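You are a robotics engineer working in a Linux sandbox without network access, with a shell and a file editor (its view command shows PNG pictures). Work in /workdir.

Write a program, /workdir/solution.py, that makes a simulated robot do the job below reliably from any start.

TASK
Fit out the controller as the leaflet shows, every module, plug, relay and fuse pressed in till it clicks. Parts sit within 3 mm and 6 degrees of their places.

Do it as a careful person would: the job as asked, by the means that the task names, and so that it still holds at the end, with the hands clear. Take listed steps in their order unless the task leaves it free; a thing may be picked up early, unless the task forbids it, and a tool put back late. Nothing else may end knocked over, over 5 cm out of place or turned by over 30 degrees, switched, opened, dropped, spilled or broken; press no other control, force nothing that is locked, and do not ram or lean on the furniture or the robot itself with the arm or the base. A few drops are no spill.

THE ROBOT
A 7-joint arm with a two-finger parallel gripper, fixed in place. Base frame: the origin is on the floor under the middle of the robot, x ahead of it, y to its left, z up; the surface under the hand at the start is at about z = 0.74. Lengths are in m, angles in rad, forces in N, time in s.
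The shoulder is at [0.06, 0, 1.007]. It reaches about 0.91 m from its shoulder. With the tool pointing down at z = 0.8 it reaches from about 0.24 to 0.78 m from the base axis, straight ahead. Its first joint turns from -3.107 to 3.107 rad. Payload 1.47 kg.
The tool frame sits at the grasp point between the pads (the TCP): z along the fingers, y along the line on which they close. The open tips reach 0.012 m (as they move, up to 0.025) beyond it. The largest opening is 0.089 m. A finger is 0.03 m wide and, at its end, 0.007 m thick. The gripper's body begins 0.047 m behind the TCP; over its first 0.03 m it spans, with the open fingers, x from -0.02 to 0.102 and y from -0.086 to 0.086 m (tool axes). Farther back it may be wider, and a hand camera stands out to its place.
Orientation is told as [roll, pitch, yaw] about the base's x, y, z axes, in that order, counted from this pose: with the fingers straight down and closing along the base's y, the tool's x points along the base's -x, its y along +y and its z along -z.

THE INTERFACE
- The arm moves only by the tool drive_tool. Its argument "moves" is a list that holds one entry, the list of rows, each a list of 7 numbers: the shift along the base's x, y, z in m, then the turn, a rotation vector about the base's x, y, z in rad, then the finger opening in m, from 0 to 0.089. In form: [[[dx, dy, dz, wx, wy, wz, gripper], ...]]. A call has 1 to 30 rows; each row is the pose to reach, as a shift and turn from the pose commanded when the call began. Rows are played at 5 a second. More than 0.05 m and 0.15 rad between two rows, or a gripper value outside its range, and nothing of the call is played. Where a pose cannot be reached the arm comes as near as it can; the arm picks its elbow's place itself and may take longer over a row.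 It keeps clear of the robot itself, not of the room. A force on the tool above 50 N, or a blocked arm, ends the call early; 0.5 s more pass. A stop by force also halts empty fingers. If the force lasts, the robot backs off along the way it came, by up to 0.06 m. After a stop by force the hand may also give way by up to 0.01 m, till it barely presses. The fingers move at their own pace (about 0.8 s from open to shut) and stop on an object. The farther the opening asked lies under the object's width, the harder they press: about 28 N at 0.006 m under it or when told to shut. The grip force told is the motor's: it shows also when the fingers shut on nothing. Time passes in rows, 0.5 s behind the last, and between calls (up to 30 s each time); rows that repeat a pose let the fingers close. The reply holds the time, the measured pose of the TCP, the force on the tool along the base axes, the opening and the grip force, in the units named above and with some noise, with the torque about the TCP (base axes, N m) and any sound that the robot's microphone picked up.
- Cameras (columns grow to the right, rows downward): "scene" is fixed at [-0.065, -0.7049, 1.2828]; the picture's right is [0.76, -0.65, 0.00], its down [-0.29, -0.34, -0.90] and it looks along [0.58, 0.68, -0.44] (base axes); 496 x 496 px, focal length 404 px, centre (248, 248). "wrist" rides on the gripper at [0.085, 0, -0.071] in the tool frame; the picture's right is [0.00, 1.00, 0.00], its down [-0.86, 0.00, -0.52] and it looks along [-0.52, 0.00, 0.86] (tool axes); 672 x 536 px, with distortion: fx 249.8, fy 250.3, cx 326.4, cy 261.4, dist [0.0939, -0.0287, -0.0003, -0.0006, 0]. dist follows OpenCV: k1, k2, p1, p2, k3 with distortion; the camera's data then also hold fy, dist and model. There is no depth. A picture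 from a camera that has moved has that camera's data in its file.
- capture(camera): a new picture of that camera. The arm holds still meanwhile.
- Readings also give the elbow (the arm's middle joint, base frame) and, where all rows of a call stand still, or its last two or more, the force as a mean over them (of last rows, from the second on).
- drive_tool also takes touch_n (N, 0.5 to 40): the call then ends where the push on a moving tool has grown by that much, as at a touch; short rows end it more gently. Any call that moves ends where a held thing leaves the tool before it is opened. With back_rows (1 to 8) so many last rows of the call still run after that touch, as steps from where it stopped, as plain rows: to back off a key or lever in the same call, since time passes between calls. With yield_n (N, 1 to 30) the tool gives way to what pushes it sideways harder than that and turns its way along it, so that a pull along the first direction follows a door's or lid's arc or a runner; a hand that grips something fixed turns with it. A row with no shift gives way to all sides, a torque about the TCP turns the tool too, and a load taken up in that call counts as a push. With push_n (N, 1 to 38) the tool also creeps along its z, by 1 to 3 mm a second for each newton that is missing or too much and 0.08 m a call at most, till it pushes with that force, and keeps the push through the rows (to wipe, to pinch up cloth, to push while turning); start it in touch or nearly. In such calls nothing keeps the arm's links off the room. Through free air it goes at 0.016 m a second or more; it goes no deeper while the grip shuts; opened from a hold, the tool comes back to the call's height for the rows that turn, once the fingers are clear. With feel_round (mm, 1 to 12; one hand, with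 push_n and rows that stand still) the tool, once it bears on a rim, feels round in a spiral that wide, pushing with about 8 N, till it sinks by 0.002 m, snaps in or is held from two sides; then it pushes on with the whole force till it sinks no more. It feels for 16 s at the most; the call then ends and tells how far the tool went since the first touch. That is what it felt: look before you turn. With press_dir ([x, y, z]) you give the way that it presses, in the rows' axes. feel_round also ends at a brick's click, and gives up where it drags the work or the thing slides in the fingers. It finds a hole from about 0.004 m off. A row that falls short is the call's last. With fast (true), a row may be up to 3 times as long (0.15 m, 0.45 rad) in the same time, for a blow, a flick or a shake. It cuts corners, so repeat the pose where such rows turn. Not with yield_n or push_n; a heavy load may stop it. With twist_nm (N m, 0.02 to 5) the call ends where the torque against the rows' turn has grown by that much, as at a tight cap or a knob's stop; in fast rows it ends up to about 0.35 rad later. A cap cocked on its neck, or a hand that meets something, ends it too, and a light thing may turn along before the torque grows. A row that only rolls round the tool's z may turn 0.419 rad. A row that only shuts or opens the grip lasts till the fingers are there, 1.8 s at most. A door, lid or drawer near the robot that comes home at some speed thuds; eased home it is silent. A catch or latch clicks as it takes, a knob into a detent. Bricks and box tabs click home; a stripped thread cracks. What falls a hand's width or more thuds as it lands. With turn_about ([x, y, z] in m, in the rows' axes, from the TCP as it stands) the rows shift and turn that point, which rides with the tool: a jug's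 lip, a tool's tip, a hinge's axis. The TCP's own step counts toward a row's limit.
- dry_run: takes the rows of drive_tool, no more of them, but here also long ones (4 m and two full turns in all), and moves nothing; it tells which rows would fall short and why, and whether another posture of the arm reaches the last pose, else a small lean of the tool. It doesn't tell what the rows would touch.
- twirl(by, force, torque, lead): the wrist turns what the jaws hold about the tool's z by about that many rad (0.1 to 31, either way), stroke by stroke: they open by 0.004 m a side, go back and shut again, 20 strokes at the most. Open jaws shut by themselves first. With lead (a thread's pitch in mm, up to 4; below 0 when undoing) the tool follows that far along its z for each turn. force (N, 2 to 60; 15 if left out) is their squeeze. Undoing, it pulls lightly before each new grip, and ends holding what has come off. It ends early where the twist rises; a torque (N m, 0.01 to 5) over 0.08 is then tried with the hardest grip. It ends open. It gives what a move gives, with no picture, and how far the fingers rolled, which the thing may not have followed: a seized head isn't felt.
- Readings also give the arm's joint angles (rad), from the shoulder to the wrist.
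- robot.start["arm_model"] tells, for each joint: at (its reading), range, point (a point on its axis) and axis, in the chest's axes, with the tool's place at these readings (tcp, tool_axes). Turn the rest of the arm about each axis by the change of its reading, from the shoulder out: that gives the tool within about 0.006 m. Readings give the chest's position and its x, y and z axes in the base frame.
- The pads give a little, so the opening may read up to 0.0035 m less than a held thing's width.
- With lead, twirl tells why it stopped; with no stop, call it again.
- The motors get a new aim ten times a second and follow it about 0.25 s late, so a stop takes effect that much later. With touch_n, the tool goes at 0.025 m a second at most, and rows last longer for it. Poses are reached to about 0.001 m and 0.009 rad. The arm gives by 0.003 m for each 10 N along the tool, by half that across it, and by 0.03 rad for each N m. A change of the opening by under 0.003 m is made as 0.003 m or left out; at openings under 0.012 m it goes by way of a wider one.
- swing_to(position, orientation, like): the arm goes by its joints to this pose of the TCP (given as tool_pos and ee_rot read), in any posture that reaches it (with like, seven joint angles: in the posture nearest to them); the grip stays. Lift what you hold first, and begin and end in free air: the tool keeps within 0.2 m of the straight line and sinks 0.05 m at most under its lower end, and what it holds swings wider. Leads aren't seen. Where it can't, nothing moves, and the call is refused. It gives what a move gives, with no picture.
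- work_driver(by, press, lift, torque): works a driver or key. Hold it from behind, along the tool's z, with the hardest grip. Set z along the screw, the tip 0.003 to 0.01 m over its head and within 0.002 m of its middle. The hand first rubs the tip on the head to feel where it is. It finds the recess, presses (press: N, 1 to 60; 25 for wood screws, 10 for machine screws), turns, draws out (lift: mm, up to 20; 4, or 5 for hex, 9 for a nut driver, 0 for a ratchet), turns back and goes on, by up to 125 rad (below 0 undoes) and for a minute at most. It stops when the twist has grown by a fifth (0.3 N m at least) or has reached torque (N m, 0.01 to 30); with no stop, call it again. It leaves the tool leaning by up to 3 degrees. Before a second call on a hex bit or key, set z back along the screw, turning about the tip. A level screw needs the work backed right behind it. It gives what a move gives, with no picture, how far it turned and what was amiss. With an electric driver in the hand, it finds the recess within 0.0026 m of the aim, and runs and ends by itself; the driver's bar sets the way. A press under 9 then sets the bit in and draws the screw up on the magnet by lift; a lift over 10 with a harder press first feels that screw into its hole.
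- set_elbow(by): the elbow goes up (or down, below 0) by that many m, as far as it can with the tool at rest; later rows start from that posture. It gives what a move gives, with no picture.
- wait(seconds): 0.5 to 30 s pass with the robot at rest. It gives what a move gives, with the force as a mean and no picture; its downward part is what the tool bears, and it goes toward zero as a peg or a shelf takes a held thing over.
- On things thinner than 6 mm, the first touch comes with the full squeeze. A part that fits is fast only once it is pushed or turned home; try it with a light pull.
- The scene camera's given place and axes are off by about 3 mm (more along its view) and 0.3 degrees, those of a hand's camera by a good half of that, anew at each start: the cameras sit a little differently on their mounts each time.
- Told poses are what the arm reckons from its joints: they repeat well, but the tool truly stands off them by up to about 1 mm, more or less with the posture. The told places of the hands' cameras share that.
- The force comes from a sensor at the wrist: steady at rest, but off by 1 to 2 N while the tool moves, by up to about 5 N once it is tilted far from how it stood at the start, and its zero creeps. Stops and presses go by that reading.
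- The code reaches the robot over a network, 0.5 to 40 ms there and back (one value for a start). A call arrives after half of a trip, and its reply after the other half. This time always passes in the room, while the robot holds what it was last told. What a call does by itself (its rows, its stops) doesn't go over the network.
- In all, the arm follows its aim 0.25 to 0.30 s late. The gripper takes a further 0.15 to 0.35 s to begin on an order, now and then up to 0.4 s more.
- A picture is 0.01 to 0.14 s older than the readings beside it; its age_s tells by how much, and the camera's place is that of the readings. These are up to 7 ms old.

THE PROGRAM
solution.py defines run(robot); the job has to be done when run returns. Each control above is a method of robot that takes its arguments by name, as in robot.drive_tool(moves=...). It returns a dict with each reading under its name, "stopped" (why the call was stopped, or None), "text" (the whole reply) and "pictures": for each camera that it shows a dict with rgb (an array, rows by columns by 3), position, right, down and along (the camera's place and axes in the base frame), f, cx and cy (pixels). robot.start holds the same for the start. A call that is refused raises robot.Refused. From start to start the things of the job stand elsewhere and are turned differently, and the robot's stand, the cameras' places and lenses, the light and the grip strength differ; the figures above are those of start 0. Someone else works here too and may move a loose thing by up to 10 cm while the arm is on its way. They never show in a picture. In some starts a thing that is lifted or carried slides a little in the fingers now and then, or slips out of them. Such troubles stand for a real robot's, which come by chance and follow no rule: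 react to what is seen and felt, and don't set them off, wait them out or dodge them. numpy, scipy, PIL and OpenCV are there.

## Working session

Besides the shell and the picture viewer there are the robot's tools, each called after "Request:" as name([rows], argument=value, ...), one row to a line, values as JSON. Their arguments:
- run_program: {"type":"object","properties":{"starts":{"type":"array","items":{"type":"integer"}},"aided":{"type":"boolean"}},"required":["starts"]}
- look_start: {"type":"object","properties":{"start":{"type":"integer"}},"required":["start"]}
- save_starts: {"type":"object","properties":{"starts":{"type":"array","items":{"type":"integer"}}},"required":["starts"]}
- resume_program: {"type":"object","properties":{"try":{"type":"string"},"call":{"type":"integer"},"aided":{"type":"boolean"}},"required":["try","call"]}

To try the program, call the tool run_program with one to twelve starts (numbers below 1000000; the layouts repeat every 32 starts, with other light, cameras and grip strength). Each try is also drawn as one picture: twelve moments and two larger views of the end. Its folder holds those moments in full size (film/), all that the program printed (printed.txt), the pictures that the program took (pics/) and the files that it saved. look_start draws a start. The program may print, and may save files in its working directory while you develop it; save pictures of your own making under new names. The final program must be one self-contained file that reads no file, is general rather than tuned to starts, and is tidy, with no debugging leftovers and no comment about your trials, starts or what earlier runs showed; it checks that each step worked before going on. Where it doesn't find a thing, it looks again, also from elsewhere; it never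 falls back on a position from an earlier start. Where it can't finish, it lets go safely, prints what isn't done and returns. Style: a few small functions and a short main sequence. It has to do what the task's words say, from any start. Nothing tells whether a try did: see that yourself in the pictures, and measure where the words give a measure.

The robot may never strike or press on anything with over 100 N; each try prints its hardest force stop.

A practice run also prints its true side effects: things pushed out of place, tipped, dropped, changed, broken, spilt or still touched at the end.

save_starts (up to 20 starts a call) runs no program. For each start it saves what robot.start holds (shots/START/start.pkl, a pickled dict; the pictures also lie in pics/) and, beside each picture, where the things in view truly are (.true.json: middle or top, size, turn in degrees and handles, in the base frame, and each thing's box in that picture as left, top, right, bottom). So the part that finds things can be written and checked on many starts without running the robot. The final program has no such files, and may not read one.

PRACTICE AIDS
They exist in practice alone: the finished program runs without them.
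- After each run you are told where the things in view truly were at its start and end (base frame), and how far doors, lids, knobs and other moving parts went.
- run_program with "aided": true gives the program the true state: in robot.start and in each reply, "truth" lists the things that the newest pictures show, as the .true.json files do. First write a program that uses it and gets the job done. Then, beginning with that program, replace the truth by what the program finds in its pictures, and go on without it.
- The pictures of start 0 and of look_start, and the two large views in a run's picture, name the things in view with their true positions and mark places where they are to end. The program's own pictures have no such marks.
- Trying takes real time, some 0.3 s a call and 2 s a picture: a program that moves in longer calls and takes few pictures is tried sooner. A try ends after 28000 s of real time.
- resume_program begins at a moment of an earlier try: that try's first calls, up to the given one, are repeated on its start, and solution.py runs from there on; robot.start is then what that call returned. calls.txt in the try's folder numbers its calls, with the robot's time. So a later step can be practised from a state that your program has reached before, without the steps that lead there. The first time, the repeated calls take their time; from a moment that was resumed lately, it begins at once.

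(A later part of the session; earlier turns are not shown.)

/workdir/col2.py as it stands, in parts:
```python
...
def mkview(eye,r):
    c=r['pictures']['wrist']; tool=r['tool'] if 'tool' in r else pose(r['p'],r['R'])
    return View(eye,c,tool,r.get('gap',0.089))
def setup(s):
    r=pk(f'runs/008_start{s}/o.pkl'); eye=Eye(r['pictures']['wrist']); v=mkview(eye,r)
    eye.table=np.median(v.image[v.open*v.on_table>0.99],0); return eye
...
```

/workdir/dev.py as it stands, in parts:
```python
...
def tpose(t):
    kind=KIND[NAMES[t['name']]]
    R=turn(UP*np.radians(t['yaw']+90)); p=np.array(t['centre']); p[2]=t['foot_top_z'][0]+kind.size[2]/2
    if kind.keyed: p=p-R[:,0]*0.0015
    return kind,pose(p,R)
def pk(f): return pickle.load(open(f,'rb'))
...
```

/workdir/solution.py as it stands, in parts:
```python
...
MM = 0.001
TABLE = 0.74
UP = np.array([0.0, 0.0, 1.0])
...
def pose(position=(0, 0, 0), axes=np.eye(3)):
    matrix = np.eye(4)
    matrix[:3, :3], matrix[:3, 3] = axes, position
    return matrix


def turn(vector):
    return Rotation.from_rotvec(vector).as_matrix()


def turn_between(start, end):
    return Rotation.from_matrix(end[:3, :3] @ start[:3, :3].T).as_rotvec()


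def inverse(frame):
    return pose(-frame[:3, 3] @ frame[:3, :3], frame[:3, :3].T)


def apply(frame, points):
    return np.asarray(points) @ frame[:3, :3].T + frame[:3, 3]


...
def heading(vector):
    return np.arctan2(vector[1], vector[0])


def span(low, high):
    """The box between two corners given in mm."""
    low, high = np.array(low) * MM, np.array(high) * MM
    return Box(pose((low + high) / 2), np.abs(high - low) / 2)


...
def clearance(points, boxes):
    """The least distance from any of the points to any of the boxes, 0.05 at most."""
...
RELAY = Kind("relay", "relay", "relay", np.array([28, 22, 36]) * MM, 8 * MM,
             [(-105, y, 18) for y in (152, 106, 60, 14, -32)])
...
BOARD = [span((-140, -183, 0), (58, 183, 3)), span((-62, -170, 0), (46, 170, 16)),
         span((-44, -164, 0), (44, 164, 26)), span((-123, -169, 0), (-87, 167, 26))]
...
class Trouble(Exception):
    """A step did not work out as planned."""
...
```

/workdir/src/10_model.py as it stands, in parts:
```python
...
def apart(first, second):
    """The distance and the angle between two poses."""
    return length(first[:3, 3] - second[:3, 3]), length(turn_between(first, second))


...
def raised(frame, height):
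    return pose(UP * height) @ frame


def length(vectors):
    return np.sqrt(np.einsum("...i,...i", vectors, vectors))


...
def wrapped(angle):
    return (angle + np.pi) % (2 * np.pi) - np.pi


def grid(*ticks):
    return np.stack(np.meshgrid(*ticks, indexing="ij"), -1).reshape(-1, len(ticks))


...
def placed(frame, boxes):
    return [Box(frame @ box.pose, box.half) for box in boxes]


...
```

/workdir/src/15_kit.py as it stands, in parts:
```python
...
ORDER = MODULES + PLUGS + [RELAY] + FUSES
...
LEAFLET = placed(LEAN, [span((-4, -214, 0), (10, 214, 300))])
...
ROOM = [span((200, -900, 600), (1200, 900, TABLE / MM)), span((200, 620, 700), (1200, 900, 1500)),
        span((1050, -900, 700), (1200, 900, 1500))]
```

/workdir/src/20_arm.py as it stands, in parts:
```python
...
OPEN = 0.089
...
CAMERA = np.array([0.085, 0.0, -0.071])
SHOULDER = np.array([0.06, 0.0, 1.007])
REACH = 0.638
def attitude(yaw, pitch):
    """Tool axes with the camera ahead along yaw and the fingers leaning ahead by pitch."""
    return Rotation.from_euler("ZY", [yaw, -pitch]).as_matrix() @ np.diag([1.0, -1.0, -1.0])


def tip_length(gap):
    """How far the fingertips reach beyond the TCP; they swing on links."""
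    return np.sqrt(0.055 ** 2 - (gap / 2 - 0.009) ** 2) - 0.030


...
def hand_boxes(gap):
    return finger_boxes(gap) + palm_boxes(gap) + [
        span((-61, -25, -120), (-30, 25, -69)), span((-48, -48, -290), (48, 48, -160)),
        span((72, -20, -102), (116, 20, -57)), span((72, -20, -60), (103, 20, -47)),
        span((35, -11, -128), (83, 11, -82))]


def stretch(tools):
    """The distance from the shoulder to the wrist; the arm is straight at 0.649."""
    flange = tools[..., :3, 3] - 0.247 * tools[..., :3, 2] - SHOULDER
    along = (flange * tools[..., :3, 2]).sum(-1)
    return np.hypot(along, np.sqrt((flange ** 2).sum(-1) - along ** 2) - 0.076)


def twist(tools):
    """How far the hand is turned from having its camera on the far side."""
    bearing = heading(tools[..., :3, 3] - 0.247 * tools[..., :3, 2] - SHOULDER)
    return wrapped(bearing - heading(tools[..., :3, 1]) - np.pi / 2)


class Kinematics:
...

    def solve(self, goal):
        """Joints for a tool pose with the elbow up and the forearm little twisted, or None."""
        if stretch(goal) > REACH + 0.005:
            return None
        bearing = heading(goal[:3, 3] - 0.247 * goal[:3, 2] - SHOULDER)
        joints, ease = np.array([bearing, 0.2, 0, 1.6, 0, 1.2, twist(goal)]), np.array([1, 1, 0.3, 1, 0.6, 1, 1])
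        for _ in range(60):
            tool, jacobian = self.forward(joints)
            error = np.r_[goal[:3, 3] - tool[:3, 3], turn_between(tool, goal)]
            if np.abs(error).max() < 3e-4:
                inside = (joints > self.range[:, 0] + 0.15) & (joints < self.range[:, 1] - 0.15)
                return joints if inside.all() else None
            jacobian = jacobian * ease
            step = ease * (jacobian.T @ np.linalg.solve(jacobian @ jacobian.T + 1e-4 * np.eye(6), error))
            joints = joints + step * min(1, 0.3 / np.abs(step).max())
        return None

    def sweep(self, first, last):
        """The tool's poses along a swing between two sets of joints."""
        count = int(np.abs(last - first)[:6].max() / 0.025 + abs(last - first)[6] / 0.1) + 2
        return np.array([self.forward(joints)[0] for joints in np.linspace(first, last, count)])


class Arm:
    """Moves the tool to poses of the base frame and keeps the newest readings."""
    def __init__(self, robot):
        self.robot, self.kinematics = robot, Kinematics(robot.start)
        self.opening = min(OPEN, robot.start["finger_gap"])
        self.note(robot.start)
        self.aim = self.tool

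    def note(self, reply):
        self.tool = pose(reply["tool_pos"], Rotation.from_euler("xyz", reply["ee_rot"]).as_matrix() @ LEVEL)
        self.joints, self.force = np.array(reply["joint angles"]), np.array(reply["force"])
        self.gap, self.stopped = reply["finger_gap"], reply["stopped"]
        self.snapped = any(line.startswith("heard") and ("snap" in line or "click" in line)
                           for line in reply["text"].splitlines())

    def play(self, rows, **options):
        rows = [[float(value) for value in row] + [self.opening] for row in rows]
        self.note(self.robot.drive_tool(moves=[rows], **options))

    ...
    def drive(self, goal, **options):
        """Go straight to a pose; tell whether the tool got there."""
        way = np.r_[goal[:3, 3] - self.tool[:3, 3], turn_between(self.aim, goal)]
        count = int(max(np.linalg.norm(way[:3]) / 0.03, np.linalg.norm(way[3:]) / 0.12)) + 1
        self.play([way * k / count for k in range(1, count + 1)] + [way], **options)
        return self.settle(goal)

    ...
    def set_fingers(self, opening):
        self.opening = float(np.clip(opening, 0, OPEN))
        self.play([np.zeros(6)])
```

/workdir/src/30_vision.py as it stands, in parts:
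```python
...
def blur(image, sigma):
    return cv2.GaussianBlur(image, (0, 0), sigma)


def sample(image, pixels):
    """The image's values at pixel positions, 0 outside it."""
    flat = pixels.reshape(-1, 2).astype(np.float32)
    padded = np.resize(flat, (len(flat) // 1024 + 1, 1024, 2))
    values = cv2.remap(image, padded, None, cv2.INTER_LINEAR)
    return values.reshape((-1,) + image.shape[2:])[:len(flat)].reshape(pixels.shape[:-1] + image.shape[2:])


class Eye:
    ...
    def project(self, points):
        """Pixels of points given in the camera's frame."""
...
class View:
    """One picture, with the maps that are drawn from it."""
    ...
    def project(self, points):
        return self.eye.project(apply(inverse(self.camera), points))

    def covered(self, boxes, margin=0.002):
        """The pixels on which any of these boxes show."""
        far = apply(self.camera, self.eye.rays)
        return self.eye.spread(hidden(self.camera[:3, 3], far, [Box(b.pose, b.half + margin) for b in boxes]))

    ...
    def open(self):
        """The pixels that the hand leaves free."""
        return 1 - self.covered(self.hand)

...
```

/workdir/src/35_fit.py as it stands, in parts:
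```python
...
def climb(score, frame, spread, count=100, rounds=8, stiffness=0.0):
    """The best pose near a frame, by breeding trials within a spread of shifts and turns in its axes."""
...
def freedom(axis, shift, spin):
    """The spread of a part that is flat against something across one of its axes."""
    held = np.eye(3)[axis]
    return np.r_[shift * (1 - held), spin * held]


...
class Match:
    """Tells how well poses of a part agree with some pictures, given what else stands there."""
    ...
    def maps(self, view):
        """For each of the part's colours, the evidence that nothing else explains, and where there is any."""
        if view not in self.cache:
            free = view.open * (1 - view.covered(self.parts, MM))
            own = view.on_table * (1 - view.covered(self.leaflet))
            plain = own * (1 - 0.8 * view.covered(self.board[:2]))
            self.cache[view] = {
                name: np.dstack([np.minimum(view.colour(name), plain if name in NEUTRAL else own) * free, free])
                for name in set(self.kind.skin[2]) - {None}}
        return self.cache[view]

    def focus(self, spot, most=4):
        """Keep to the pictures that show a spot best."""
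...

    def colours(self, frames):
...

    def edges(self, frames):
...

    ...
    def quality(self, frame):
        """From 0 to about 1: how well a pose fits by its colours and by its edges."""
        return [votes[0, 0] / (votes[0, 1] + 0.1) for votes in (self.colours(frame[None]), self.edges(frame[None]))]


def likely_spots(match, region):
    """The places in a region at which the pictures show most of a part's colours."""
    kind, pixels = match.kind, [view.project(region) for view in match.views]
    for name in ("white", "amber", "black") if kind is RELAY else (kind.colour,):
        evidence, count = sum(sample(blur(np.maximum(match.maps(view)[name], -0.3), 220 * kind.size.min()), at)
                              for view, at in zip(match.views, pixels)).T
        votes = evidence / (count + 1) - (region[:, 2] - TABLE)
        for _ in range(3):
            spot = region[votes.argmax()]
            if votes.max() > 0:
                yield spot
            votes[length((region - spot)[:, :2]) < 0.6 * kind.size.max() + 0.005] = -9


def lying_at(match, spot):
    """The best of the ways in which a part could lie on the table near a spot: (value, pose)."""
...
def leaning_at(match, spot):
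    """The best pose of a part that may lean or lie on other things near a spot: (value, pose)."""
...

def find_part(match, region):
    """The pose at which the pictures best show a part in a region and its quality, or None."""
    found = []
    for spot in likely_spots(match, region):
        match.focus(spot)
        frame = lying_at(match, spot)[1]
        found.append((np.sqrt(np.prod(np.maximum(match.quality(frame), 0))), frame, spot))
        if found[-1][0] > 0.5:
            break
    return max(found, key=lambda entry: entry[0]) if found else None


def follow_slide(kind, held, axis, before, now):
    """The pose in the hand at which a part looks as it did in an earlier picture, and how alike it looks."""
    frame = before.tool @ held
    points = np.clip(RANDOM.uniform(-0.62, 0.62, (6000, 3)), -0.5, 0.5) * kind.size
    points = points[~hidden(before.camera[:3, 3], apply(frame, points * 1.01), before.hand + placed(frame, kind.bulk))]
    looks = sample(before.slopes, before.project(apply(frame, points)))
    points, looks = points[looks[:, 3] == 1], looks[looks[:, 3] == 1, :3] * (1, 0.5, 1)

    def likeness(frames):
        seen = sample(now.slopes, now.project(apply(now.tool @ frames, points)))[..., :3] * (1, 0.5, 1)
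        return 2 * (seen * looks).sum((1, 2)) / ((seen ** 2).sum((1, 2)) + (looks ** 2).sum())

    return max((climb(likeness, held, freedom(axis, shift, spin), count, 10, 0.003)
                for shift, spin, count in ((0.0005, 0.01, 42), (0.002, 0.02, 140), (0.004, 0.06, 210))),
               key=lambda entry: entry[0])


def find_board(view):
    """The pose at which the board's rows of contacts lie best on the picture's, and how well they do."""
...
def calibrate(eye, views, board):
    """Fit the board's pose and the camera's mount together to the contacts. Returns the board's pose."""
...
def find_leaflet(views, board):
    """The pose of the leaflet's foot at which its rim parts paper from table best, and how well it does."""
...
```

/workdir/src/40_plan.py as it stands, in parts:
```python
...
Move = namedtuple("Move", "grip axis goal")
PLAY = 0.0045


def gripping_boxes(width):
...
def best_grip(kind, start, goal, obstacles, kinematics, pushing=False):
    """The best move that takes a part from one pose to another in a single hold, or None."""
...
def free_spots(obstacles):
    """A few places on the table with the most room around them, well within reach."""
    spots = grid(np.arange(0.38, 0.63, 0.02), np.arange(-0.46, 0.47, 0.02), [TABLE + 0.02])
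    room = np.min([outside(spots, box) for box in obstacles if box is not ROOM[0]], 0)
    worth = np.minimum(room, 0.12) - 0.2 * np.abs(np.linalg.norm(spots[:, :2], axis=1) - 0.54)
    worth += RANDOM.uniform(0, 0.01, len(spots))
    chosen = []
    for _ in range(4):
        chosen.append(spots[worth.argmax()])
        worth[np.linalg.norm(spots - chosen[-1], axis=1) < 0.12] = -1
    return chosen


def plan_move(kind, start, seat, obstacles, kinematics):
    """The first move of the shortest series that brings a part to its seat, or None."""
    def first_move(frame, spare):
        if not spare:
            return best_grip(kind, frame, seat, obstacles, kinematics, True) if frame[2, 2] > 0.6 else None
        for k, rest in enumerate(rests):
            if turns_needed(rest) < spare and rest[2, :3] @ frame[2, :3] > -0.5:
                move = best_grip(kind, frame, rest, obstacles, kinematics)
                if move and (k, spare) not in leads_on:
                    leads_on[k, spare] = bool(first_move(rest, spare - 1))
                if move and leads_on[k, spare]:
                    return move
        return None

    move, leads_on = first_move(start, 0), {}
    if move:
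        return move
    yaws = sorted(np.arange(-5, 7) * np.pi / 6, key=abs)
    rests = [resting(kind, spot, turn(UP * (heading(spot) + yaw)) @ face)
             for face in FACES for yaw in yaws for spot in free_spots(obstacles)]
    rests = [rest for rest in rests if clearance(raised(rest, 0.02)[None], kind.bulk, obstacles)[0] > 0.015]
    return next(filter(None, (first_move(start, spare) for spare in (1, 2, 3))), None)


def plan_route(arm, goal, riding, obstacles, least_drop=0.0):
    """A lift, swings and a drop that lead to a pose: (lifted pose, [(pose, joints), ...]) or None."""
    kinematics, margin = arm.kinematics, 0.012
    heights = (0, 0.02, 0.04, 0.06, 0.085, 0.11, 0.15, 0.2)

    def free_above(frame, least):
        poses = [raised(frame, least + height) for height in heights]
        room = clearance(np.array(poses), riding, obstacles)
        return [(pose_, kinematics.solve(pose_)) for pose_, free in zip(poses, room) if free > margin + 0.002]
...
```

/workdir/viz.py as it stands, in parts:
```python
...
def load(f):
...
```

```bash
cd /workdir && cat > t1.py <<'E'
from tfind import *
for s in (0,1,3):
    eye=setup(s); R=[pk(f'runs/008_start{s}/{k}.pkl') for k in ['o']+[f's{i}' for i in range(8)]]; V=[mkview(eye,r) for r in R]
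    board=calibrate(eye,[mkview(eye,pk(f'runs/008_start{s}/b{k}.pkl')) for k in range(8)],find_board(V[0])[1]); ql,F=find_leaflet([mkview(eye,pk(f'runs/008_start{s}/leaf.pkl')),V[1],V[8]],board); leaf=placed(F,LEAFLET)
    T=[tpose(t) for t in R[-1]['truth']]; print([P[:2,3] for k,P in T if k is RELAY])
    m=Match(RELAY,V,[b for k,P in T if k is not RELAY for b in placed(P,k.bulk)],placed(board,BOARD),leaf)
    xs,ys=np.arange(0.28,0.95,0.006),np.arange(-0.6,0.6,0.006); region=grid(xs,ys,TABLE+np.array([0.012,0.03,0.05])); row=[]
    for name in ('white',):
        e,c=sum(sample(blur(np.maximum(m.maps(v)[name],-0.3),220*RELAY.size.min()),v.project(region)) for v in V).T
        votes=e/(c+1)-(region[:,2]-TABLE)
        for _ in range(12):
            k=votes.argmax(); spot=region[k]; m.focus(spot); P=lying_at(m,spot)[1]; print('  ',spot,f'{votes[k]:.2f} {c[k]:.1f}',np.round(m.quality(P),2),P[:3,3],round(P[2,2]))
            votes[length((region - spot)[:, :2]) < 0.027] = -9
E
python3 t1.py
```

```text
[array([0.44, 0.34]), array([ 0.38, -0.24]), array([0.43, 0.24]), array([ 0.4 , -0.34])]
   [ 0.39 -0.34  0.77] 0.34 3.0 [0.48 0.63] [ 0.4  -0.34  0.76] 1
   [0.48 0.21 0.77] 0.33 5.0 [0.51 0.78] [0.48 0.21 0.76] 1
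   [0.43 0.34 0.77] 0.32 4.0 [0.54 0.73] [0.44 0.34 0.76] 1
   [ 0.51 -0.2   0.75] 0.32 5.9 [0.07 0.15] [ 0.54 -0.17  0.75] 0
   [ 0.39 -0.25  0.77] 0.28 1.9 [0.46 0.63] [ 0.38 -0.25  0.76] 1
   [ 0.62 -0.2   0.75] 0.27 5.0 [0.07 0.18] [ 0.61 -0.17  0.75] 0
   [ 0.5  -0.17  0.75] 0.27 5.0 [0.07 0.15] [ 0.54 -0.16  0.75] 0
   [0.5  0.02 0.75] 0.26 4.5 [0.13 0.21] [0.54 0.03 0.75] 0
   [ 0.5  -0.13  0.75] 0.26 5.0 [0.1  0.07] [ 0.53 -0.1   0.75] 0
   [ 0.54 -0.2   0.75] 0.25 5.0 [0.06 0.23] [ 0.54 -0.17  0.75] 0
   [ 0.5  -0.08  0.75] 0.25 5.6 [0.12 0.22] [ 0.53 -0.05  0.75] 0
   [0.42 0.23 0.77] 0.24 2.0 [0.44 0.68] [0.42 0.24 0.76] 1
[array([0.41, 0.32]), array([ 0.39, -0.17]), array([0.41, 0.26]), array([ 0.37, -0.24])]
   [0.49 0.11 0.77] 0.40 5.0 [0.57 0.8 ] [0.48 0.11 0.76] 1
   [ 0.4  -0.17  0.77] 0.30 2.0 [0.52 0.88] [ 0.39 -0.17  0.76] 1
   [ 0.59 -0.2   0.75] 0.24 4.0 [0.06 0.1 ] [ 0.6  -0.18  0.75] 0
   [ 0.64 -0.2   0.75] 0.23 5.0 [0.   0.34] [ 0.62 -0.17  0.75] 0
   [ 0.37 -0.24  0.77] 0.23 1.7 [0.48 0.72] [ 0.37 -0.24  0.76] 1
   [ 0.42 -0.38  0.77] 0.23 4.0 [-0.12  0.16] [ 0.42 -0.38  0.76] 1
   [0.5  0.01 0.75] 0.21 4.2 [0.11 0.21] [0.54 0.03 0.75] 0
   [ 0.51 -0.2   0.75] 0.21 5.6 [0.04 0.19] [ 0.54 -0.18  0.75] 0
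   [0.39 0.26 0.77] 0.21 3.0 [0.43 0.73] [0.41 0.26 0.76] 1
   [ 0.54 -0.2   0.75] 0.21 4.8 [0.06 0.16] [ 0.54 -0.18  0.75] 0
   [ 0.51 -0.16  0.75] 0.20 5.7 [0.04 0.24] [ 0.54 -0.18  0.76] 1
   [ 0.68 -0.2   0.75] 0.20 4.0 [0.1  0.14] [ 0.67 -0.16  0.75] 0
[array([0.41, 0.34]), array([ 0.47, -0.18]), array([0.42, 0.24]), array([ 0.47, -0.33])]
   [ 0.47 -0.33  0.77] 0.40 4.0 [0.48 0.79] [ 0.48 -0.33  0.76] 1
   [ 0.46 -0.18  0.77] 0.36 4.7 [0.46 0.69] [ 0.47 -0.18  0.76] 1
   [0.41 0.34 0.77] 0.30 3.8 [0.41 0.66] [0.41 0.34 0.76] 1
   [0.36 0.18 0.77] 0.29 2.0 [0.39 0.56] [0.37 0.18 0.76] 1
   [0.5  0.02 0.75] 0.28 4.6 [0.12 0.37] [0.54 0.02 0.75] 0
   [ 0.54 -0.34  0.77] 0.26 4.0 [-0.19  0.15] [ 0.54 -0.34  0.76] 1
   [0.5  0.1  0.75] 0.25 5.0 [0.1  0.38] [0.53 0.09 0.75] 0
   [0.51 0.16 0.75] 0.24 6.0 [0.12 0.24] [0.54 0.13 0.75] 0
   [ 0.5  -0.13  0.75] 0.24 5.0 [0.08 0.18] [ 0.54 -0.1   0.75] 0
   [ 0.5  -0.05  0.75] 0.24 5.1 [0.11 0.23] [ 0.54 -0.06  0.75] 0
   [0.5  0.13 0.75] 0.24 5.1 [0.12 0.24] [0.54 0.13 0.75] 0
   [ 0.51 -0.2   0.75] 0.24 5.5 [0.04 0.1 ] [ 0.62 -0.12  0.75] 0
```

```bash
cd /workdir && python3 - <<'E'
s=open('src/20_arm.py').read()
s=s.replace('''    def solve(self, goal):
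        """Joints for a tool pose with the elbow up and the forearm little twisted, or None."""
        if stretch(goal) > REACH + 0.005:
            return None
        bearing = heading(goal[:3, 3] - 0.247 * goal[:3, 2] - SHOULDER)
        joints, ease = np.array([bearing, 0.2, 0, 1.6, 0, 1.2, twist(goal)]), np.array([1, 1, 0.3, 1, 0.6, 1, 1])
''','''    def solve(self, goal, joints=None):
        """Joints for a tool pose, near those given or else with the elbow up; None if there are none."""
        if stretch(goal) > REACH + 0.005:
            return None
        if joints is None:
            bearing = heading(goal[:3, 3] - 0.247 * goal[:3, 2] - SHOULDER)
            joints = np.array([bearing, 0.2, 0, 1.6, 0, 1.2, twist(goal)])
        ease = np.array([1, 1, 0.3, 1, 0.6, 1, 1])
''')
s=s.replace('''        self.opening = min(OPEN, robot.start["finger_gap"])
''','''        self.opening, self.snaps = min(OPEN, robot.start["finger_gap"]), 0
''')
s=s.replace('''        self.snapped = any(line.startswith("heard") and ("snap" in line or "click" in line)
                           for line in reply["text"].splitlines())
''','''        self.snaps += any(line.startswith("heard") and ("snap" in line or "click" in line)
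                          for line in reply["text"].splitlines())
''')
s=s.replace("np.linalg.norm(way[:3]) / 0.03, np.linalg.norm(way[3:]) / 0.12","length(way[:3]) / 0.03, length(way[3:]) / 0.12")
s=s.replace('''        self.play([np.zeros(6)])
''','''        self.play([np.zeros(6)])

    def push(self, goal, limit):
        """Push down to a pose in small steps, giving way sideways, until something snaps; then ease off."""
        self.play([np.zeros(6)] * 3)
        snaps, idle, stalls = self.snaps, self.force, 0
        self.drive(raised(goal, -2 * MM), touch_n=3)
        for _ in range(30):
            force = self.force - idle
            stalls += force[2] > limit
            if self.snaps > snaps or stalls > 3 or self.tool[2, 3] < goal[2, 3] - 4 * MM:
                break
            step = np.r_[np.clip(0.4 * force[:2], -2, 2), -2 * (force[2] <= limit)] * MM
            self.play([np.r_[step, 0, 0, 0]] * 3)
            if self.stopped:
                break
        self.aim = self.tool
        self.drive(raised(self.tool, 0.3 * MM * max(self.force[2] - idle[2], 0)))
        return self.snaps > snaps
''')
open('src/20_arm.py','w').write(s)

s=open('src/15_kit.py').read()
s=s.replace('''        span((1050, -900, 700), (1200, 900, 1500))]
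''','''        span((1050, -900, 700), (1200, 900, 1500))]
CLUTTER = [span((200, -900, 600), (1200, 900, TABLE / MM + 75))]
''')
open('src/15_kit.py','w').write(s)

s=open('src/35_fit.py').read()
s=s.replace("view.covered(self.board[:2]))","view.covered(self.board[:2], 5 * MM))")
s=s.replace('''        return [votes[0, 0] / (votes[0, 1] + 0.1) for votes in (self.colours(frame[None]), self.edges(frame[None]))]
''','''        return np.array([votes[0, 0] / (votes[0, 1] + 0.1)
                         for votes in (self.colours(frame[None]), self.edges(frame[None]))])

    def worth(self, frame):
        return np.sqrt(np.prod(np.maximum(self.quality(frame), 0)))

    def refine(self, frame):
        """The best pose close to one at which the part is thought to lie."""
        axis = np.abs(frame[2, :3]).argmax()
        spread = freedom(axis, 0.002, 0.06) + np.eye(6)[axis] * 0.4 * MM
        if abs(frame[2, axis]) < 0.999:
            spread = np.repeat([0.0015, 0.04], 3)
        frame = climb(self.both, frame, spread, 84, 8, 0.004)[1]
        return climb(lambda frames: self.edges(frames)[:, 0], frame, spread / 3, 56, 6, 0.004)[1]
''')
s=s.replace('''        for _ in range(3):
            spot = region[votes.argmax()]''','''        for _ in range(4):
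            spot = region[votes.argmax()]''')
a=s.index('def find_part'); b=s.index('def follow_slide')
s=s[:a]+'''def find_part(match, region):
    """How well and at what pose the pictures best show a part in a region."""
    found = [(0, None, None)]
    for spot in likely_spots(match, region):
        match.focus(spot)
        frame = lying_at(match, spot)[1]
        found.append((match.worth(frame), frame, spot))
        if found[-1][0] > 0.48:
            return found[-1][:2]
    for _, _, spot in sorted(found[1:], key=lambda entry: -entry[0])[:2]:
        match.focus(spot)
        frame = leaning_at(match, spot)[1]
        found.append((match.worth(frame) - 0.1, frame, spot))
    return max(found, key=lambda entry: entry[0])[:2]


'''+s[b:]
open('src/35_fit.py','w').write(s)

s=open('src/40_plan.py').read()
s=s.replace('''    yaws = sorted(np.arange(-5, 7) * np.pi / 6, key=abs)
''','''    yaws, spots = sorted(np.arange(-5, 7) * np.pi / 6, key=abs), free_spots(obstacles)
''').replace("for spot in free_spots(obstacles)]","for spot in spots]")
a=s.index('def plan_route')
s=s[:a]+'''def plan_route(arm, goal, riding, obstacles):
    """The lowest way to a goal or to above it: how far to rise first, then (pose, joints) for each swing."""
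    kinematics, heights = arm.kinematics, np.array([0, 0.02, 0.04, 0.06, 0.085, 0.11, 0.15, 0.2])

    def stations(frame, like=None):
        poses = pose(np.outer(heights, UP)) @ frame
        free = np.flatnonzero(clearance(poses, riding, obstacles) > MARGIN + 2 * MM)
        solved = [(heights[k], poses[k], kinematics.solve(poses[k], like)) for k in free]
        return [station for station in solved if station[2] is not None]

    def clear(*joints):
        return all(clearance(kinematics.sweep(*leg), riding, obstacles, MARGIN + MM).min() > MARGIN
                   for leg in zip(joints, joints[1:]))

    pairs = sorted(itertools.product(stations(arm.tool, arm.joints), stations(goal)),
                   key=lambda pair: pair[0][0] + pair[1][0])
    for (rise, _, first), (_, end, last) in pairs[:24]:
        if clear(first, last):
            return rise, [(end, last)]
    bearing = (heading(arm.tool[:3, 3]) + heading(goal[:3, 3])) / 2
    for ((rise, _, first), (_, end, last)), radius in itertools.product(pairs, (0.55, 0.42)):
        via = pose((radius * np.cos(bearing), radius * np.sin(bearing), TABLE + 0.21), attitude(bearing, 0.15))
        middle = kinematics.solve(via)
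        if middle is not None and clear(first, middle, last):
            return rise, [(via, middle), (end, last)]
    raise Trouble("there is no clear way")


'''
s=s.replace("PLAY = 0.0045\n","PLAY = 0.0045\nMARGIN = 0.014\n")
open('src/40_plan.py','w').write(s)
E
cat > src/45_cell.py <<'E'
# ---------------------------------------------------------------- what is known of the table

Hold = namedtuple("Hold", "part axis held view")
SURE, DOUBTFUL, LOST, MISSING, HELD, SEATED = "sure", "doubtful", "lost", "missing", "held", "seated"
EVERYWHERE = grid(np.arange(0.25, 0.98, 0.006), np.arange(-0.61, 0.6, 0.006), TABLE + np.array([0.012, 0.03, 0.05]))
SURVEY = [(0.72, 0.2), (0.68, 0.38), (0.56, 0.4), (0.4, 0.36), (0.42, 0.15),
          (0.42, -0.17), (0.4, -0.38), (0.56, -0.42), (0.68, -0.42), (0.72, -0.24)]


class Part:
    """One part of the kit: its last known pose and how far that can be trusted."""

    def __init__(self, kind):
        self.kind, self.pose, self.state = kind, None, MISSING


class Cell:
    """The arm, its camera and all that stands on the table."""

    def __init__(self, robot):
        self.robot, self.arm, self.eye = robot, Arm(robot), Eye(robot.start["pictures"]["wrist"])
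        self.parts = [Part(kind) for kind in ORDER for _ in kind.seats]
        self.board, self.board_boxes, self.leaflet_boxes, self.hold = None, [], [], None

    def among(self, *states):
        return [part for part in self.parts if part.state in states]

    def solids(self, skip=None):
        return [box for part in self.among(SURE, DOUBTFUL, SEATED) if part is not skip
                for box in placed(part.pose, part.kind.bulk)]

    def obstacles(self, skip=None):
        return ROOM + self.board_boxes + self.leaflet_boxes + self.solids(skip)

    def match(self, part, views):
        return Match(part.kind, views, self.solids(part), self.board_boxes, self.leaflet_boxes)

    def check(self, arrived=True):
        """Make sure that a move arrived and that the hand still has what it had."""
        if self.hold and self.arm.gap < self.hold.part.kind.size[self.hold.axis] - 0.005:
            part, self.hold = self.hold.part, None
            part.pose, part.state = self.arm.tool, LOST
            raise Trouble("it slipped out of the fingers")
        if not arrived:
            raise Trouble("the hand did not get where it should")

    def travel(self, goal, opening=None, wary=False):
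        """Go to a tool pose, or to the lowest clear one above it, and change the opening on the way."""
        arm, hold = self.arm, self.hold
        riding = hand_boxes(arm.gap) + (placed(hold.held, hold.part.kind.bulk) if hold else hand_boxes(opening))
        for _ in range(4):
            rise, swings = plan_route(arm, goal, riding, self.obstacles() + (CLUTTER if wary else []))
            if not rise:
                break
            self.check(arm.drive(raised(arm.tool, rise + 3 * MM)))
        if not hold and opening != arm.opening:
            arm.set_fingers(opening)
        for swing in swings:
            self.check(arm.swing(*swing))

    def look(self):
        return View(self.eye, self.robot.capture(camera="wrist")["pictures"]["wrist"], self.arm.tool, self.arm.gap)

    def views_from(self, stands):
        """Pictures from those of some (camera place, yaw, pitch) that the arm can reach."""
        for place, yaw, pitch in stands:
            try:
                self.travel(pose(place, attitude(yaw, pitch)) @ pose(-CAMERA), OPEN, wary=True)
            except Trouble:
                continue
            yield self.look()

    def views_round(self, spot, distance):
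        """Three pictures of a spot from different sides."""
        ways = [(heading(spot) + yaw, pitch) for yaw, pitch in
                [(-0.8, 0.6), (0, 0.05), (0.8, 0.6), (0, 0.6), (-0.4, 0.9), (0.4, 0.9), (0, 1.1)]]
        stands = [(spot - distance * attitude(yaw, pitch - 0.28)[:, 2], yaw, pitch) for yaw, pitch in ways]
        return list(itertools.islice(self.views_from(stands), 3))

    def find_fixtures(self):
        """Find the leaflet and the board, and calibrate the camera on the board's contacts."""
        for y in (0, 0.1, -0.1):
            views = list(self.views_from([((0.57, y, 1.08), 0, 0.85), ((0.58, y, 1.06), 0, 0.3)]))
            self.eye.table = np.median(views[-1].image[views[-1].open * views[-1].on_table > 0.99], 0)
            board_worth, board = find_board(views[-1])
            leaflet_worth, leaflet = find_leaflet(views, board)
            if board_worth > 0.7 and leaflet_worth > 0.5:
                break
        else:
            raise Trouble("the controller and its leaflet are not to be seen")
        self.leaflet_boxes = placed(leaflet, LEAFLET)
        stands = [(apply(board, np.array([(x, y, 0.195)]))[0], heading(board[:3, 0]) + yaw, 0.25) for x, y, yaw in
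                  [(0.02, -0.09, 0), (0, -0.13, -0.7), (0, -0.02, 0.7), (0, 0.02, -0.7), (0, 0.13, 0.7), (-0.02, 0.09, 0)]]
        self.board = calibrate(self.eye, list(self.views_from(stands)), board)
        self.board_boxes = placed(self.board, BOARD)

    def confirm(self, part, views):
        """Bring a part's pose up to date from pictures, or note that it is no longer there."""
        match = self.match(part, views)
        match.focus(part.pose[:3, 3])
        if match.used and match.colours(part.pose[None])[0, 1] > 0.55 * len(match.used):
            frame = match.refine(part.pose)
            if match.quality(frame).sum() < 0.45:
                part.state = LOST
            else:
                part.pose = frame

    def review(self, views, spot, radius):
        """Check the loose parts round a spot against some pictures."""
        for part in self.among(SURE, DOUBTFUL):
            if length((part.pose[:3, 3] - spot)[:2]) < radius:
                self.confirm(part, views)

    def search(self, part, views, region):
        """Look for a part in some pictures; tell how well they show it, 0 if they don't."""
        worth, frame = find_part(self.match(part, views), region)
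        if worth < 0.33:
            return 0
        part.pose, part.state = frame, DOUBTFUL
        return worth

    def survey(self):
        """Look over the whole table for the parts whose places are not known."""
        spots = np.array(SURVEY) + RANDOM.uniform(-0.015, 0.015, (len(SURVEY), 2))
        views = list(self.views_from([((x, y, 1.02), np.arctan2(y, x), 0.35) for x, y in spots]))
        self.review(views, np.zeros(3), np.inf)
        for part in self.among(LOST, MISSING):
            part.state = MISSING
            if self.search(part, views, EVERYWHERE) > 0.5 and part.pose[2, 2] > 0.999:
                part.state = SURE

    def examine(self, part):
        """Look for a part where it was last, from high up if it is lost and from close by otherwise."""
        distance, radius = (0.3, 0.22) if part.state is LOST else (0.19, 0.05)
        spot, doubtful = np.r_[part.pose[:2, 3], TABLE + 0.02], part.state is DOUBTFUL
        views, part.state = self.views_round(spot, distance), MISSING
        near = EVERYWHERE[length((EVERYWHERE - spot)[:, :2]) < radius]
        if views and self.search(part, views, near) and doubtful:
            part.state = SURE
        self.review(views, spot, radius)

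    def locate(self, kind):
        """Make sure where a part of a kind is, and of all that has been moved."""
        for _ in range(12):
            wanted = [part for part in self.parts if part.kind is kind]
            doubtful = [part for part in wanted if part.state is DOUBTFUL]
            if self.among(LOST) or doubtful:
                self.examine((self.among(LOST) + doubtful)[0])
            elif any(part.state is SURE for part in wanted):
                return [part for part in wanted if part.state is SURE]
            else:
                self.survey()
        raise Trouble("it is nowhere to be seen")


E
cat > src/50_main.py <<'E'
# ---------------------------------------------------------------- the job

def choose(cell, kind, seat):
    """The part to take next and its move: one for the seat, or else a neighbour that is in its way."""
    parts, kinematics = cell.locate(kind), cell.arm.kinematics
    for planner in (lambda *job: best_grip(*job, pushing=True), plan_move):
        for part in sorted(parts, key=lambda part: length(part.pose[:3, 3] - seat[:3, 3])):
            move = planner(kind, part.pose, seat, cell.obstacles(part), kinematics)
            if move:
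                return part, move
    gaps = {other: length(other.pose[:3, 3] - parts[0].pose[:3, 3]) for other in cell.among(SURE, DOUBTFUL)}
    for other in sorted(gaps, key=gaps.get)[1:4]:
        obstacles = cell.obstacles(other)
        for spot in free_spots(cell.obstacles()):
            move = best_grip(other.kind, other.pose, pose((*spot[:2], other.pose[2, 3]), other.pose[:3, :3]),
                             obstacles, kinematics)
            if move:
                return other, move
    parts[0].state = DOUBTFUL
    raise Trouble("the hand has no room to take it")


def pick(cell, part, move):
    """Take a part with the planned grip, looking at it on the way."""
    arm, planned, width = cell.arm, part.pose, part.kind.size[move.axis]
    cell.travel(raised(planned @ move.grip, 0.07), min(OPEN, width + 2 * PLAY))
    cell.review([cell.look()], planned[:3, 3], 0.13)
    if cell.among(LOST) or apart(part.pose, planned)[0] > 0.004:
        raise Trouble("things are not where they were")
    if not arm.drive(part.pose @ move.grip, touch_n=6):
        part.state = LOST
        raise Trouble("the fingers met something")
    cell.confirm(part, [cell.look()])
    if part.state is LOST:
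        raise Trouble("it is not between the fingers")
    cell.check(arm.drive(part.pose @ move.grip))
    arm.set_fingers(0)
    if not width - 0.004 < arm.gap < width + 0.002:
        arm.set_fingers(width + 2 * PLAY)
        part.state = LOST
        raise Trouble("the fingers did not shut on it squarely")
    held = inverse(arm.tool) @ part.pose
    square = turn(np.cross(held[:3, move.axis] * np.sign(held[1, move.axis]), (0, 1, 0)))
    cell.hold = Hold(part, move.axis, pose(held[:3, 3] * (1, 0, 1), square @ held[:3, :3]), cell.look())
    part.state = HELD


def measure_hold(cell):
    """Where the part now sits in the hand."""
    part, axis, held, before = cell.hold
    likeness, held = follow_slide(part.kind, held, axis, before, cell.look())
    cell.check()
    return held


def carry(cell, goal, height):
    """Bring the held part to a height above a goal; returns the tool pose that puts it at the goal."""
    cell.travel(raised(goal, height) @ inverse(cell.hold.held))
    tool = goal @ inverse(measure_hold(cell))
    cell.check(cell.arm.drive(raised(tool, height), touch_n=8))
    return tool


def release(cell, frame, state):
    """Let go of the held part, which is at a pose, and rise from it."""
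    (part, axis, _, _), cell.hold = cell.hold, None
    part.pose, part.state = frame, state
    cell.arm.set_fingers(part.kind.size[axis] + 2 * PLAY)
    cell.arm.drive(raised(cell.arm.tool, 0.055))


def set_down(cell, rest):
    """Stand the held part on the table."""
    tool = carry(cell, rest, 0.012)
    cell.arm.drive(raised(tool, -4 * MM), touch_n=3)
    cell.check()
    release(cell, rest, DOUBTFUL)


def press_on_top(cell, part):
    """Press a part that stands in its socket home with the fingertips."""
    opening, top = (0.012, 35 * MM) if part.kind.keyed else (0, part.kind.size[2] / 2)
    tool = part.pose @ pose(UP * (top + tip_length(opening)), attitude(0, 0))
    cell.travel(raised(tool, 0.02), opening)
    cell.check(cell.arm.drive(raised(tool, part.kind.depth + 3 * MM), touch_n=6))
    snapped = cell.arm.push(tool, 32)
    cell.arm.drive(raised(cell.arm.tool, 0.055))
    return snapped


def misfit(cell, part):
    """How far and how askew a picture shows a part off its seat."""
    match = cell.match(part, [cell.look()])
    match.focus(part.pose[:3, 3])
    spread = np.array([0.5 * MM, 0.5 * MM, 2 * MM, 0.03, 0.03, 0.01])
    return apart(climb(lambda frames: match.edges(frames)[:, 0], part.pose, spread, 140, 10, 0.01)[1], part.pose)


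def insert(cell, seat):
    """Push the held part into its socket until it snaps."""
    arm, part = cell.arm, cell.hold.part
    for _ in range(3):
        snapped = arm.push(carry(cell, seat, part.kind.depth + 4 * MM), 26)
        cell.check()
        if snapped or (arm.tool @ measure_hold(cell) - seat)[2, 3] < part.kind.depth - 2 * MM:
            break
    else:
        raise Trouble("it does not enter its socket")
    release(cell, seat, SEATED)
    for _ in range(3):
        distance, angle = misfit(cell, part)
        if snapped and distance < 0.0025 and angle < 0.09:
            return
        snapped = press_on_top(cell, part) or snapped
    part.state = DOUBTFUL
    raise Trouble("it does not snap home")


def let_go(cell):
    """Put back what the hand still holds, and rise clear of the parts."""
    arm = cell.arm
    try:
        if cell.hold:
            set_down(cell, cell.hold.part.pose)
    except Trouble:
        if cell.hold:
            arm.drive(raised(arm.tool, TABLE - arm.tool[2, 3]), touch_n=3)
            release(cell, arm.tool @ cell.hold.held, LOST)
    arm.drive(raised(arm.tool, np.clip(TABLE + 0.12 - arm.tool[2, 3], 0, 0.06)))


def fit(cell, kind, seat):
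    """Bring a part of a kind into a seat, starting afresh whenever something goes wrong."""
    for _ in range(14):
        try:
            part, move = choose(cell, kind, seat)
            pick(cell, part, move)
            if move.goal is seat:
                insert(cell, seat)
                return True
            set_down(cell, move.goal)
        except Trouble as trouble:
            print(f"{kind.name}: {trouble}")
            let_go(cell)
    return False


def run(robot):
    cell, steps = Cell(robot), [(kind, seat) for kind in ORDER for seat in kind.seats]
    try:
        cell.find_fixtures()
        while steps and fit(cell, steps[0][0], cell.board @ steps[0][1]):
            steps.pop(0)
        cell.travel(pose((0.45, 0, 1.0), attitude(0, 0)), OPEN)
    except Trouble as trouble:
        print(trouble)
    print("Not fitted: " + ", ".join(kind.name for kind, _ in steps) if steps else "All parts are fitted.")
E
cat > hooks.py <<'E'


# ================= dev hooks
import pickle, time, zlib
np.set_printoptions(precision=1, suppress=True, linewidth=200)
_NAMES={'grey power module':'power module','orange supply plug':'supply plug','black processor module':'processor module','purple memory key':'memory key','blue input module':'input module','blue terminal plug':'blue plug','red output module':'output module','red terminal plug':'red plug','yellow analogue module':'analogue module','yellow terminal plug':'yellow plug','green bus module':'bus module','green terminal plug':'green plug','plug-in relay':'relay'}
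class _D: n=0; time=0; truth=None; cell=None; t0=time.time(); log=open('log.txt','w',buffering=1)
_print=print
def _log(*a): _print(f'[{_D.time:.0f}|{time.time()-_D.t0:.0f}|p{_D.n}]',*a,file=_D.log)
def print(*a): _log('PRINT',*a); _print(*a)
def _P(P): return 'None' if P is None else f'{P[:3,3]*1000} yaw{np.degrees(heading(P[:3,0])):.0f} up{np.round(P[2,:3],2).tolist()}'
def _err(kind,P):
    ts=[t for t in _D.truth or [] if _NAMES.get(t['name'])==kind.name]
    if not ts or P is None: return ''
    t=min(ts,key=lambda t:length(np.array(t['centre'])-P[:3,3]))
    c=(P@np.r_[0.0015*kind.keyed,0,0.0035*kind.keyed,1])[:3]
    return f" ERR{(c-t['centre'])*1000} dyaw{wrapped(heading(P[:3,0])-np.radians(t['yaw']+90))*57.3:.0f} tilt{t['tilt']}"
_note=Arm.note
def _note2(self,reply):
    _note(self,reply); _D.time=reply['time']; _D.reply=reply
    e=[l for l in reply['text'].split('\n') if l and not l.startswith(('time','tool_pos','ee_rot','force','torque','finger_gap','gripper_force','joint','elbow','chest')) and 'mean' not in l]
    if e and _D.time>0: _log('   reply',[x[:110] for x in e])
    if getattr(_D,'goal',None) is not None: _log('     ',(self.tool[:3,3]-_D.goal[:3,3])*1000,self.force,np.degrees(turn_between(_D.goal,self.tool)))
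Arm.note=_note2
_push=Arm.push
def _push2(self,goal,*a):
    _D.goal=goal
    try: r=_push(self,goal,*a)
    finally: _D.goal=None
    _log('  push ->',r); return r
Arm.push=_push2
_swing=Arm.swing
def _swing2(self,goal,joints):
    r=_swing(self,goal,joints)
    if not r or np.abs(self.joints-joints).max()>0.1: _log('   swing',r,np.round(self.joints-joints,2).tolist(),apart(self.tool,goal))
    return r
Arm.swing=_swing2
_drive=Arm.drive
def _drive2(self,goal,**k):
    r=_drive(self,goal,**k)
    if not r and getattr(_D,'goal',None) is None: _log('   drive fell short',(self.tool[:3,3]-goal[:3,3])*1000,np.degrees(turn_between(goal,self.tool)),self.force)
    return r
Arm.drive=_drive2
def _look(self):
    r=self.robot.capture(camera='wrist'); pic=r['pictures']['wrist']; _D.truth=r.get('truth'); _D.cell=self; _D.n+=1
    pickle.dump(dict(pic={k:v for k,v in pic.items() if k!='rgb'},png=cv2.imencode('.png',pic['rgb'])[1],tool=self.arm.tool,gap=self.arm.gap,joints=self.arm.joints,truth=_D.truth,mount=self.eye.mount,table=self.eye.table,board=self.board,leaflet=[tuple(b) for b in self.leaflet_boxes],parts=[(p.kind.name,p.pose,p.state) for p in self.parts],held=self.hold and self.hold.held),open(f'p{_D.n:03d}.pkl','wb'))
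    return View(self.eye,pic,self.arm.tool,self.arm.gap)
Cell.look=_look
def _wrap(owner,name,before=None,after=None):
    f=getattr(owner,name) if owner else globals()[name]
    def g(*a,**k):
        if before: before(*a,**k)
        r=f(*a,**k)
        if after: after(r,*a,**k)
        return r
    setattr(owner,name,g) if owner else globals().__setitem__(name,g)
_wrap(None,'find_board',after=lambda r,*a:_log('board',round(r[0],2),_P(r[1])))
_wrap(None,'find_leaflet',after=lambda r,*a:_log('leaflet',round(r[0],2),_P(r[1])))
_wrap(None,'calibrate',after=lambda r,eye,*a:_log('calibrated',_P(r),eye.mount[:3,3]*1000))
_wrap(None,'find_part',after=lambda r,m,*a:_log(' find',m.kind.name,round(r[0],2),_P(r[1]),_err(m.kind,r[1])))
_wrap(Match,'refine',after=lambda r,m,f:_log('  refine',m.kind.name,np.round(m.quality(r),2).tolist(),'moved',(r-f)[:3,3]*1000,_err(m.kind,r),'DENIED' if m.quality(r).sum()<0.45 else ''))
_wrap(None,'choose',after=lambda r,cell,kind,seat:_log('MOVE',r[0].kind.name,'seat' if r[1].goal is seat else 'to '+_P(r[1].goal),'from',_P(r[0].pose),'axis',r[1].axis,f'lean {np.degrees(np.arccos(-(r[0].pose@r[1].grip)[2,2])):.0f} twist {twist(r[0].pose@r[1].grip):.1f} tip',(r[1].grip@np.r_[0,0,tip_length(r[0].kind.size[r[1].axis]),1])[:3]*1000))
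_wrap(None,'follow_slide',after=lambda r,kind,held,axis,before,now:_log('  slide',round(r[0],2),(inverse(held)@r[1])[:3,3]*1000,np.degrees(turn_between(held,r[1])),_err(kind,now.tool@r[1])))
_wrap(None,'misfit',after=lambda r,cell,part:_log('  misfit',round(r[0]*1000,1),round(r[1]*57.3,1),_err(part.kind,part.pose)))
_wrap(None,'press_on_top',before=lambda cell,part:_log('  PRESS',part.kind.name))
_wrap(None,'pick',after=lambda r,cell,*a:_log('  gripped',cell.arm.gap,_D.reply['gripper_force']))
_wrap(Cell,'examine',before=lambda cell,part:_log(' EXAMINE',part.kind.name,part.state))
_wrap(Cell,'survey',before=lambda cell:_log(' SURVEY'))
E
cat > build.sh <<'E'
#!/bin/bash
cd /workdir; cat src/[1-5]*.py > solution.py
for f in "$@"; do cat $f >> solution.py; done
python3 -c "exec(compile(open('/workdir/solution.py').read(),'s','exec'))" && rm -f log.txt && wc -l solution.py
E
chmod +x build.sh; ./build.sh hooks.py; python3 -c "
import pickle; s=pickle.load(open('shots/0/start.pkl','rb')); print(s.keys(), s['pictures'].keys())"
```

```text
dict_keys(['stopped', 'text', 'time', 'tool_pos', 'ee_rot', 'force', 'torque', 'finger_gap', 'gripper_force', 'joint angles', 'elbow', 'chest position', 'chest axes', 'pictures', 'arm_model']) dict_keys(['scene', 'wrist'])Traceback (most recent call last):
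  File "<string>", line 1, in <module>
    exec(compile(open('/workdir/solution.py').read(),'s','exec'))
    ~~~~^^^^^^^^^^^^^^^^^^^^^^^^^^^^^^^^^^^^^^^^^^^^^^^^^^^^^^^^^
  File "s", line 1285, in <module>
  File "s", line 1285, in _D
AttributeError: 'int' object has no attribute 'time'
```

```bash
cd /workdir && sed -i 's/^class _D: n=0; time=0; truth=None; cell=None; t0=time.time();/class _D: n=0; t0=time.time(); time=0; truth=None; cell=None;/' hooks.py && ./build.sh hooks.py
```

```text
1346 solution.py
```

Request:
run_program(starts=[1], aided=true)

```text
start 1: the program ran to its end; ended at 812 s after 512 calls; force stops 0; side effects: none; picture: runs/012_start1/film.png
truly, at the start (base frame, m): grey power module middle [0.786, 0.333, 0.771], turned -66.0 degrees; orange supply plug middle [0.516, -0.227, 0.753], turned -77.0 degrees; black processor module middle [0.727, -0.252, 0.771], turned -115.0 degrees; purple memory key middle [0.473, 0.427, 0.753], turned -109.0 degrees; blue input module middle [0.659, 0.352, 0.771], turned -80.0 degrees; blue terminal plug middle [0.565, 0.309, 0.753], turned -84.0 degrees; red output module middle [0.788, -0.349, 0.771], turned -75.0 degrees; red terminal plug middle [0.463, -0.27, 0.753], turned -102.0 degrees; yellow analogue module middle [0.678, -0.379, 0.771], turned -107.0 degrees; yellow terminal plug middle [0.589, -0.335, 0.753], turned -114.0 degrees; green bus module middle [0.66, 0.215, 0.771], turned -76.0 degrees; green terminal plug middle [0.574, 0.232, 0.753], turned -59.0 degrees; plug-in relay middle [0.413, 0.32, 0.758], turned -84.0 degrees; plug-in relay middle [0.394, -0.168, 0.758], turned -114.0 degrees; plug-in relay middle [0.405, 0.258, 0.758], turned -86.0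 degrees; plug-in relay middle [0.366, -0.239, 0.758], turned -54.0 degrees
truly, at the end (base frame, m): grey power module middle [0.645, 0.116, 0.788], turned -90.0 degrees; orange supply plug middle [0.38, 0.0, 0.753], turned -78.0 degrees; black processor module middle [0.645, 0.048, 0.788], turned -90.0 degrees; purple memory key middle [0.473, 0.427, 0.753], turned -109.0 degrees; blue input module middle [0.645, -0.01, 0.788], turned -90.0 degrees; blue terminal plug middle [0.565, 0.309, 0.753], turned -84.0 degrees; red output module middle [0.646, -0.062, 0.787], turned -90.0 degrees; red terminal plug middle [0.6, -0.32, 0.753], turned -103.0 degrees; yellow analogue module middle [0.646, -0.114, 0.788], turned -90.0 degrees; yellow terminal plug middle [0.522, -0.462, 0.753], turned -115.0 degrees; green bus module middle [0.644, -0.166, 0.791], turned -90.0 degrees; green terminal plug middle [0.574, 0.232, 0.753], turned -59.0 degrees; plug-in relay middle [0.413, 0.32, 0.758], turned -84.0 degrees; plug-in relay middle [0.394, -0.168, 0.758], turned -114.0 degrees; plug-in relay middle [0.405, 0.258, 0.758], turned -86.0 degrees; plug-in relay middle [0.366, -0.239, 0.758], turned -54.0 degrees
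solution.py:1340: RuntimeWarning: invalid value encountered in arccos
  _wrap(None,'choose',after=lambda r,cell,kind,seat:_log('MOVE',r[0].kind.name,'seat' if r[1].goal is seat else 'to '+_P(r[1].goal),'from',_P(r[0].pose),'axis',r[1].axis,f'lean {np.degrees(np.arccos(-(r[0].pose@r[1].grip)[2,2])):.0f} twist {twist(r[0].pose@r[1].grip):.1f} tip',(r[1].grip@np.r_[0,0,tip_length(r[0].kind.size[r[1].axis]),1])[:3]*1000))
bus module: it does not snap home
bus module: it slipped out of the fingers
bus module: it is not between the fingers
Not fitted: bus module, supply plug, memory key, blue plug, red plug, yellow plug, green plug, relay, relay, relay, relay, relay, 1 A fuse, 2 A fuse, 4 A fuse
```

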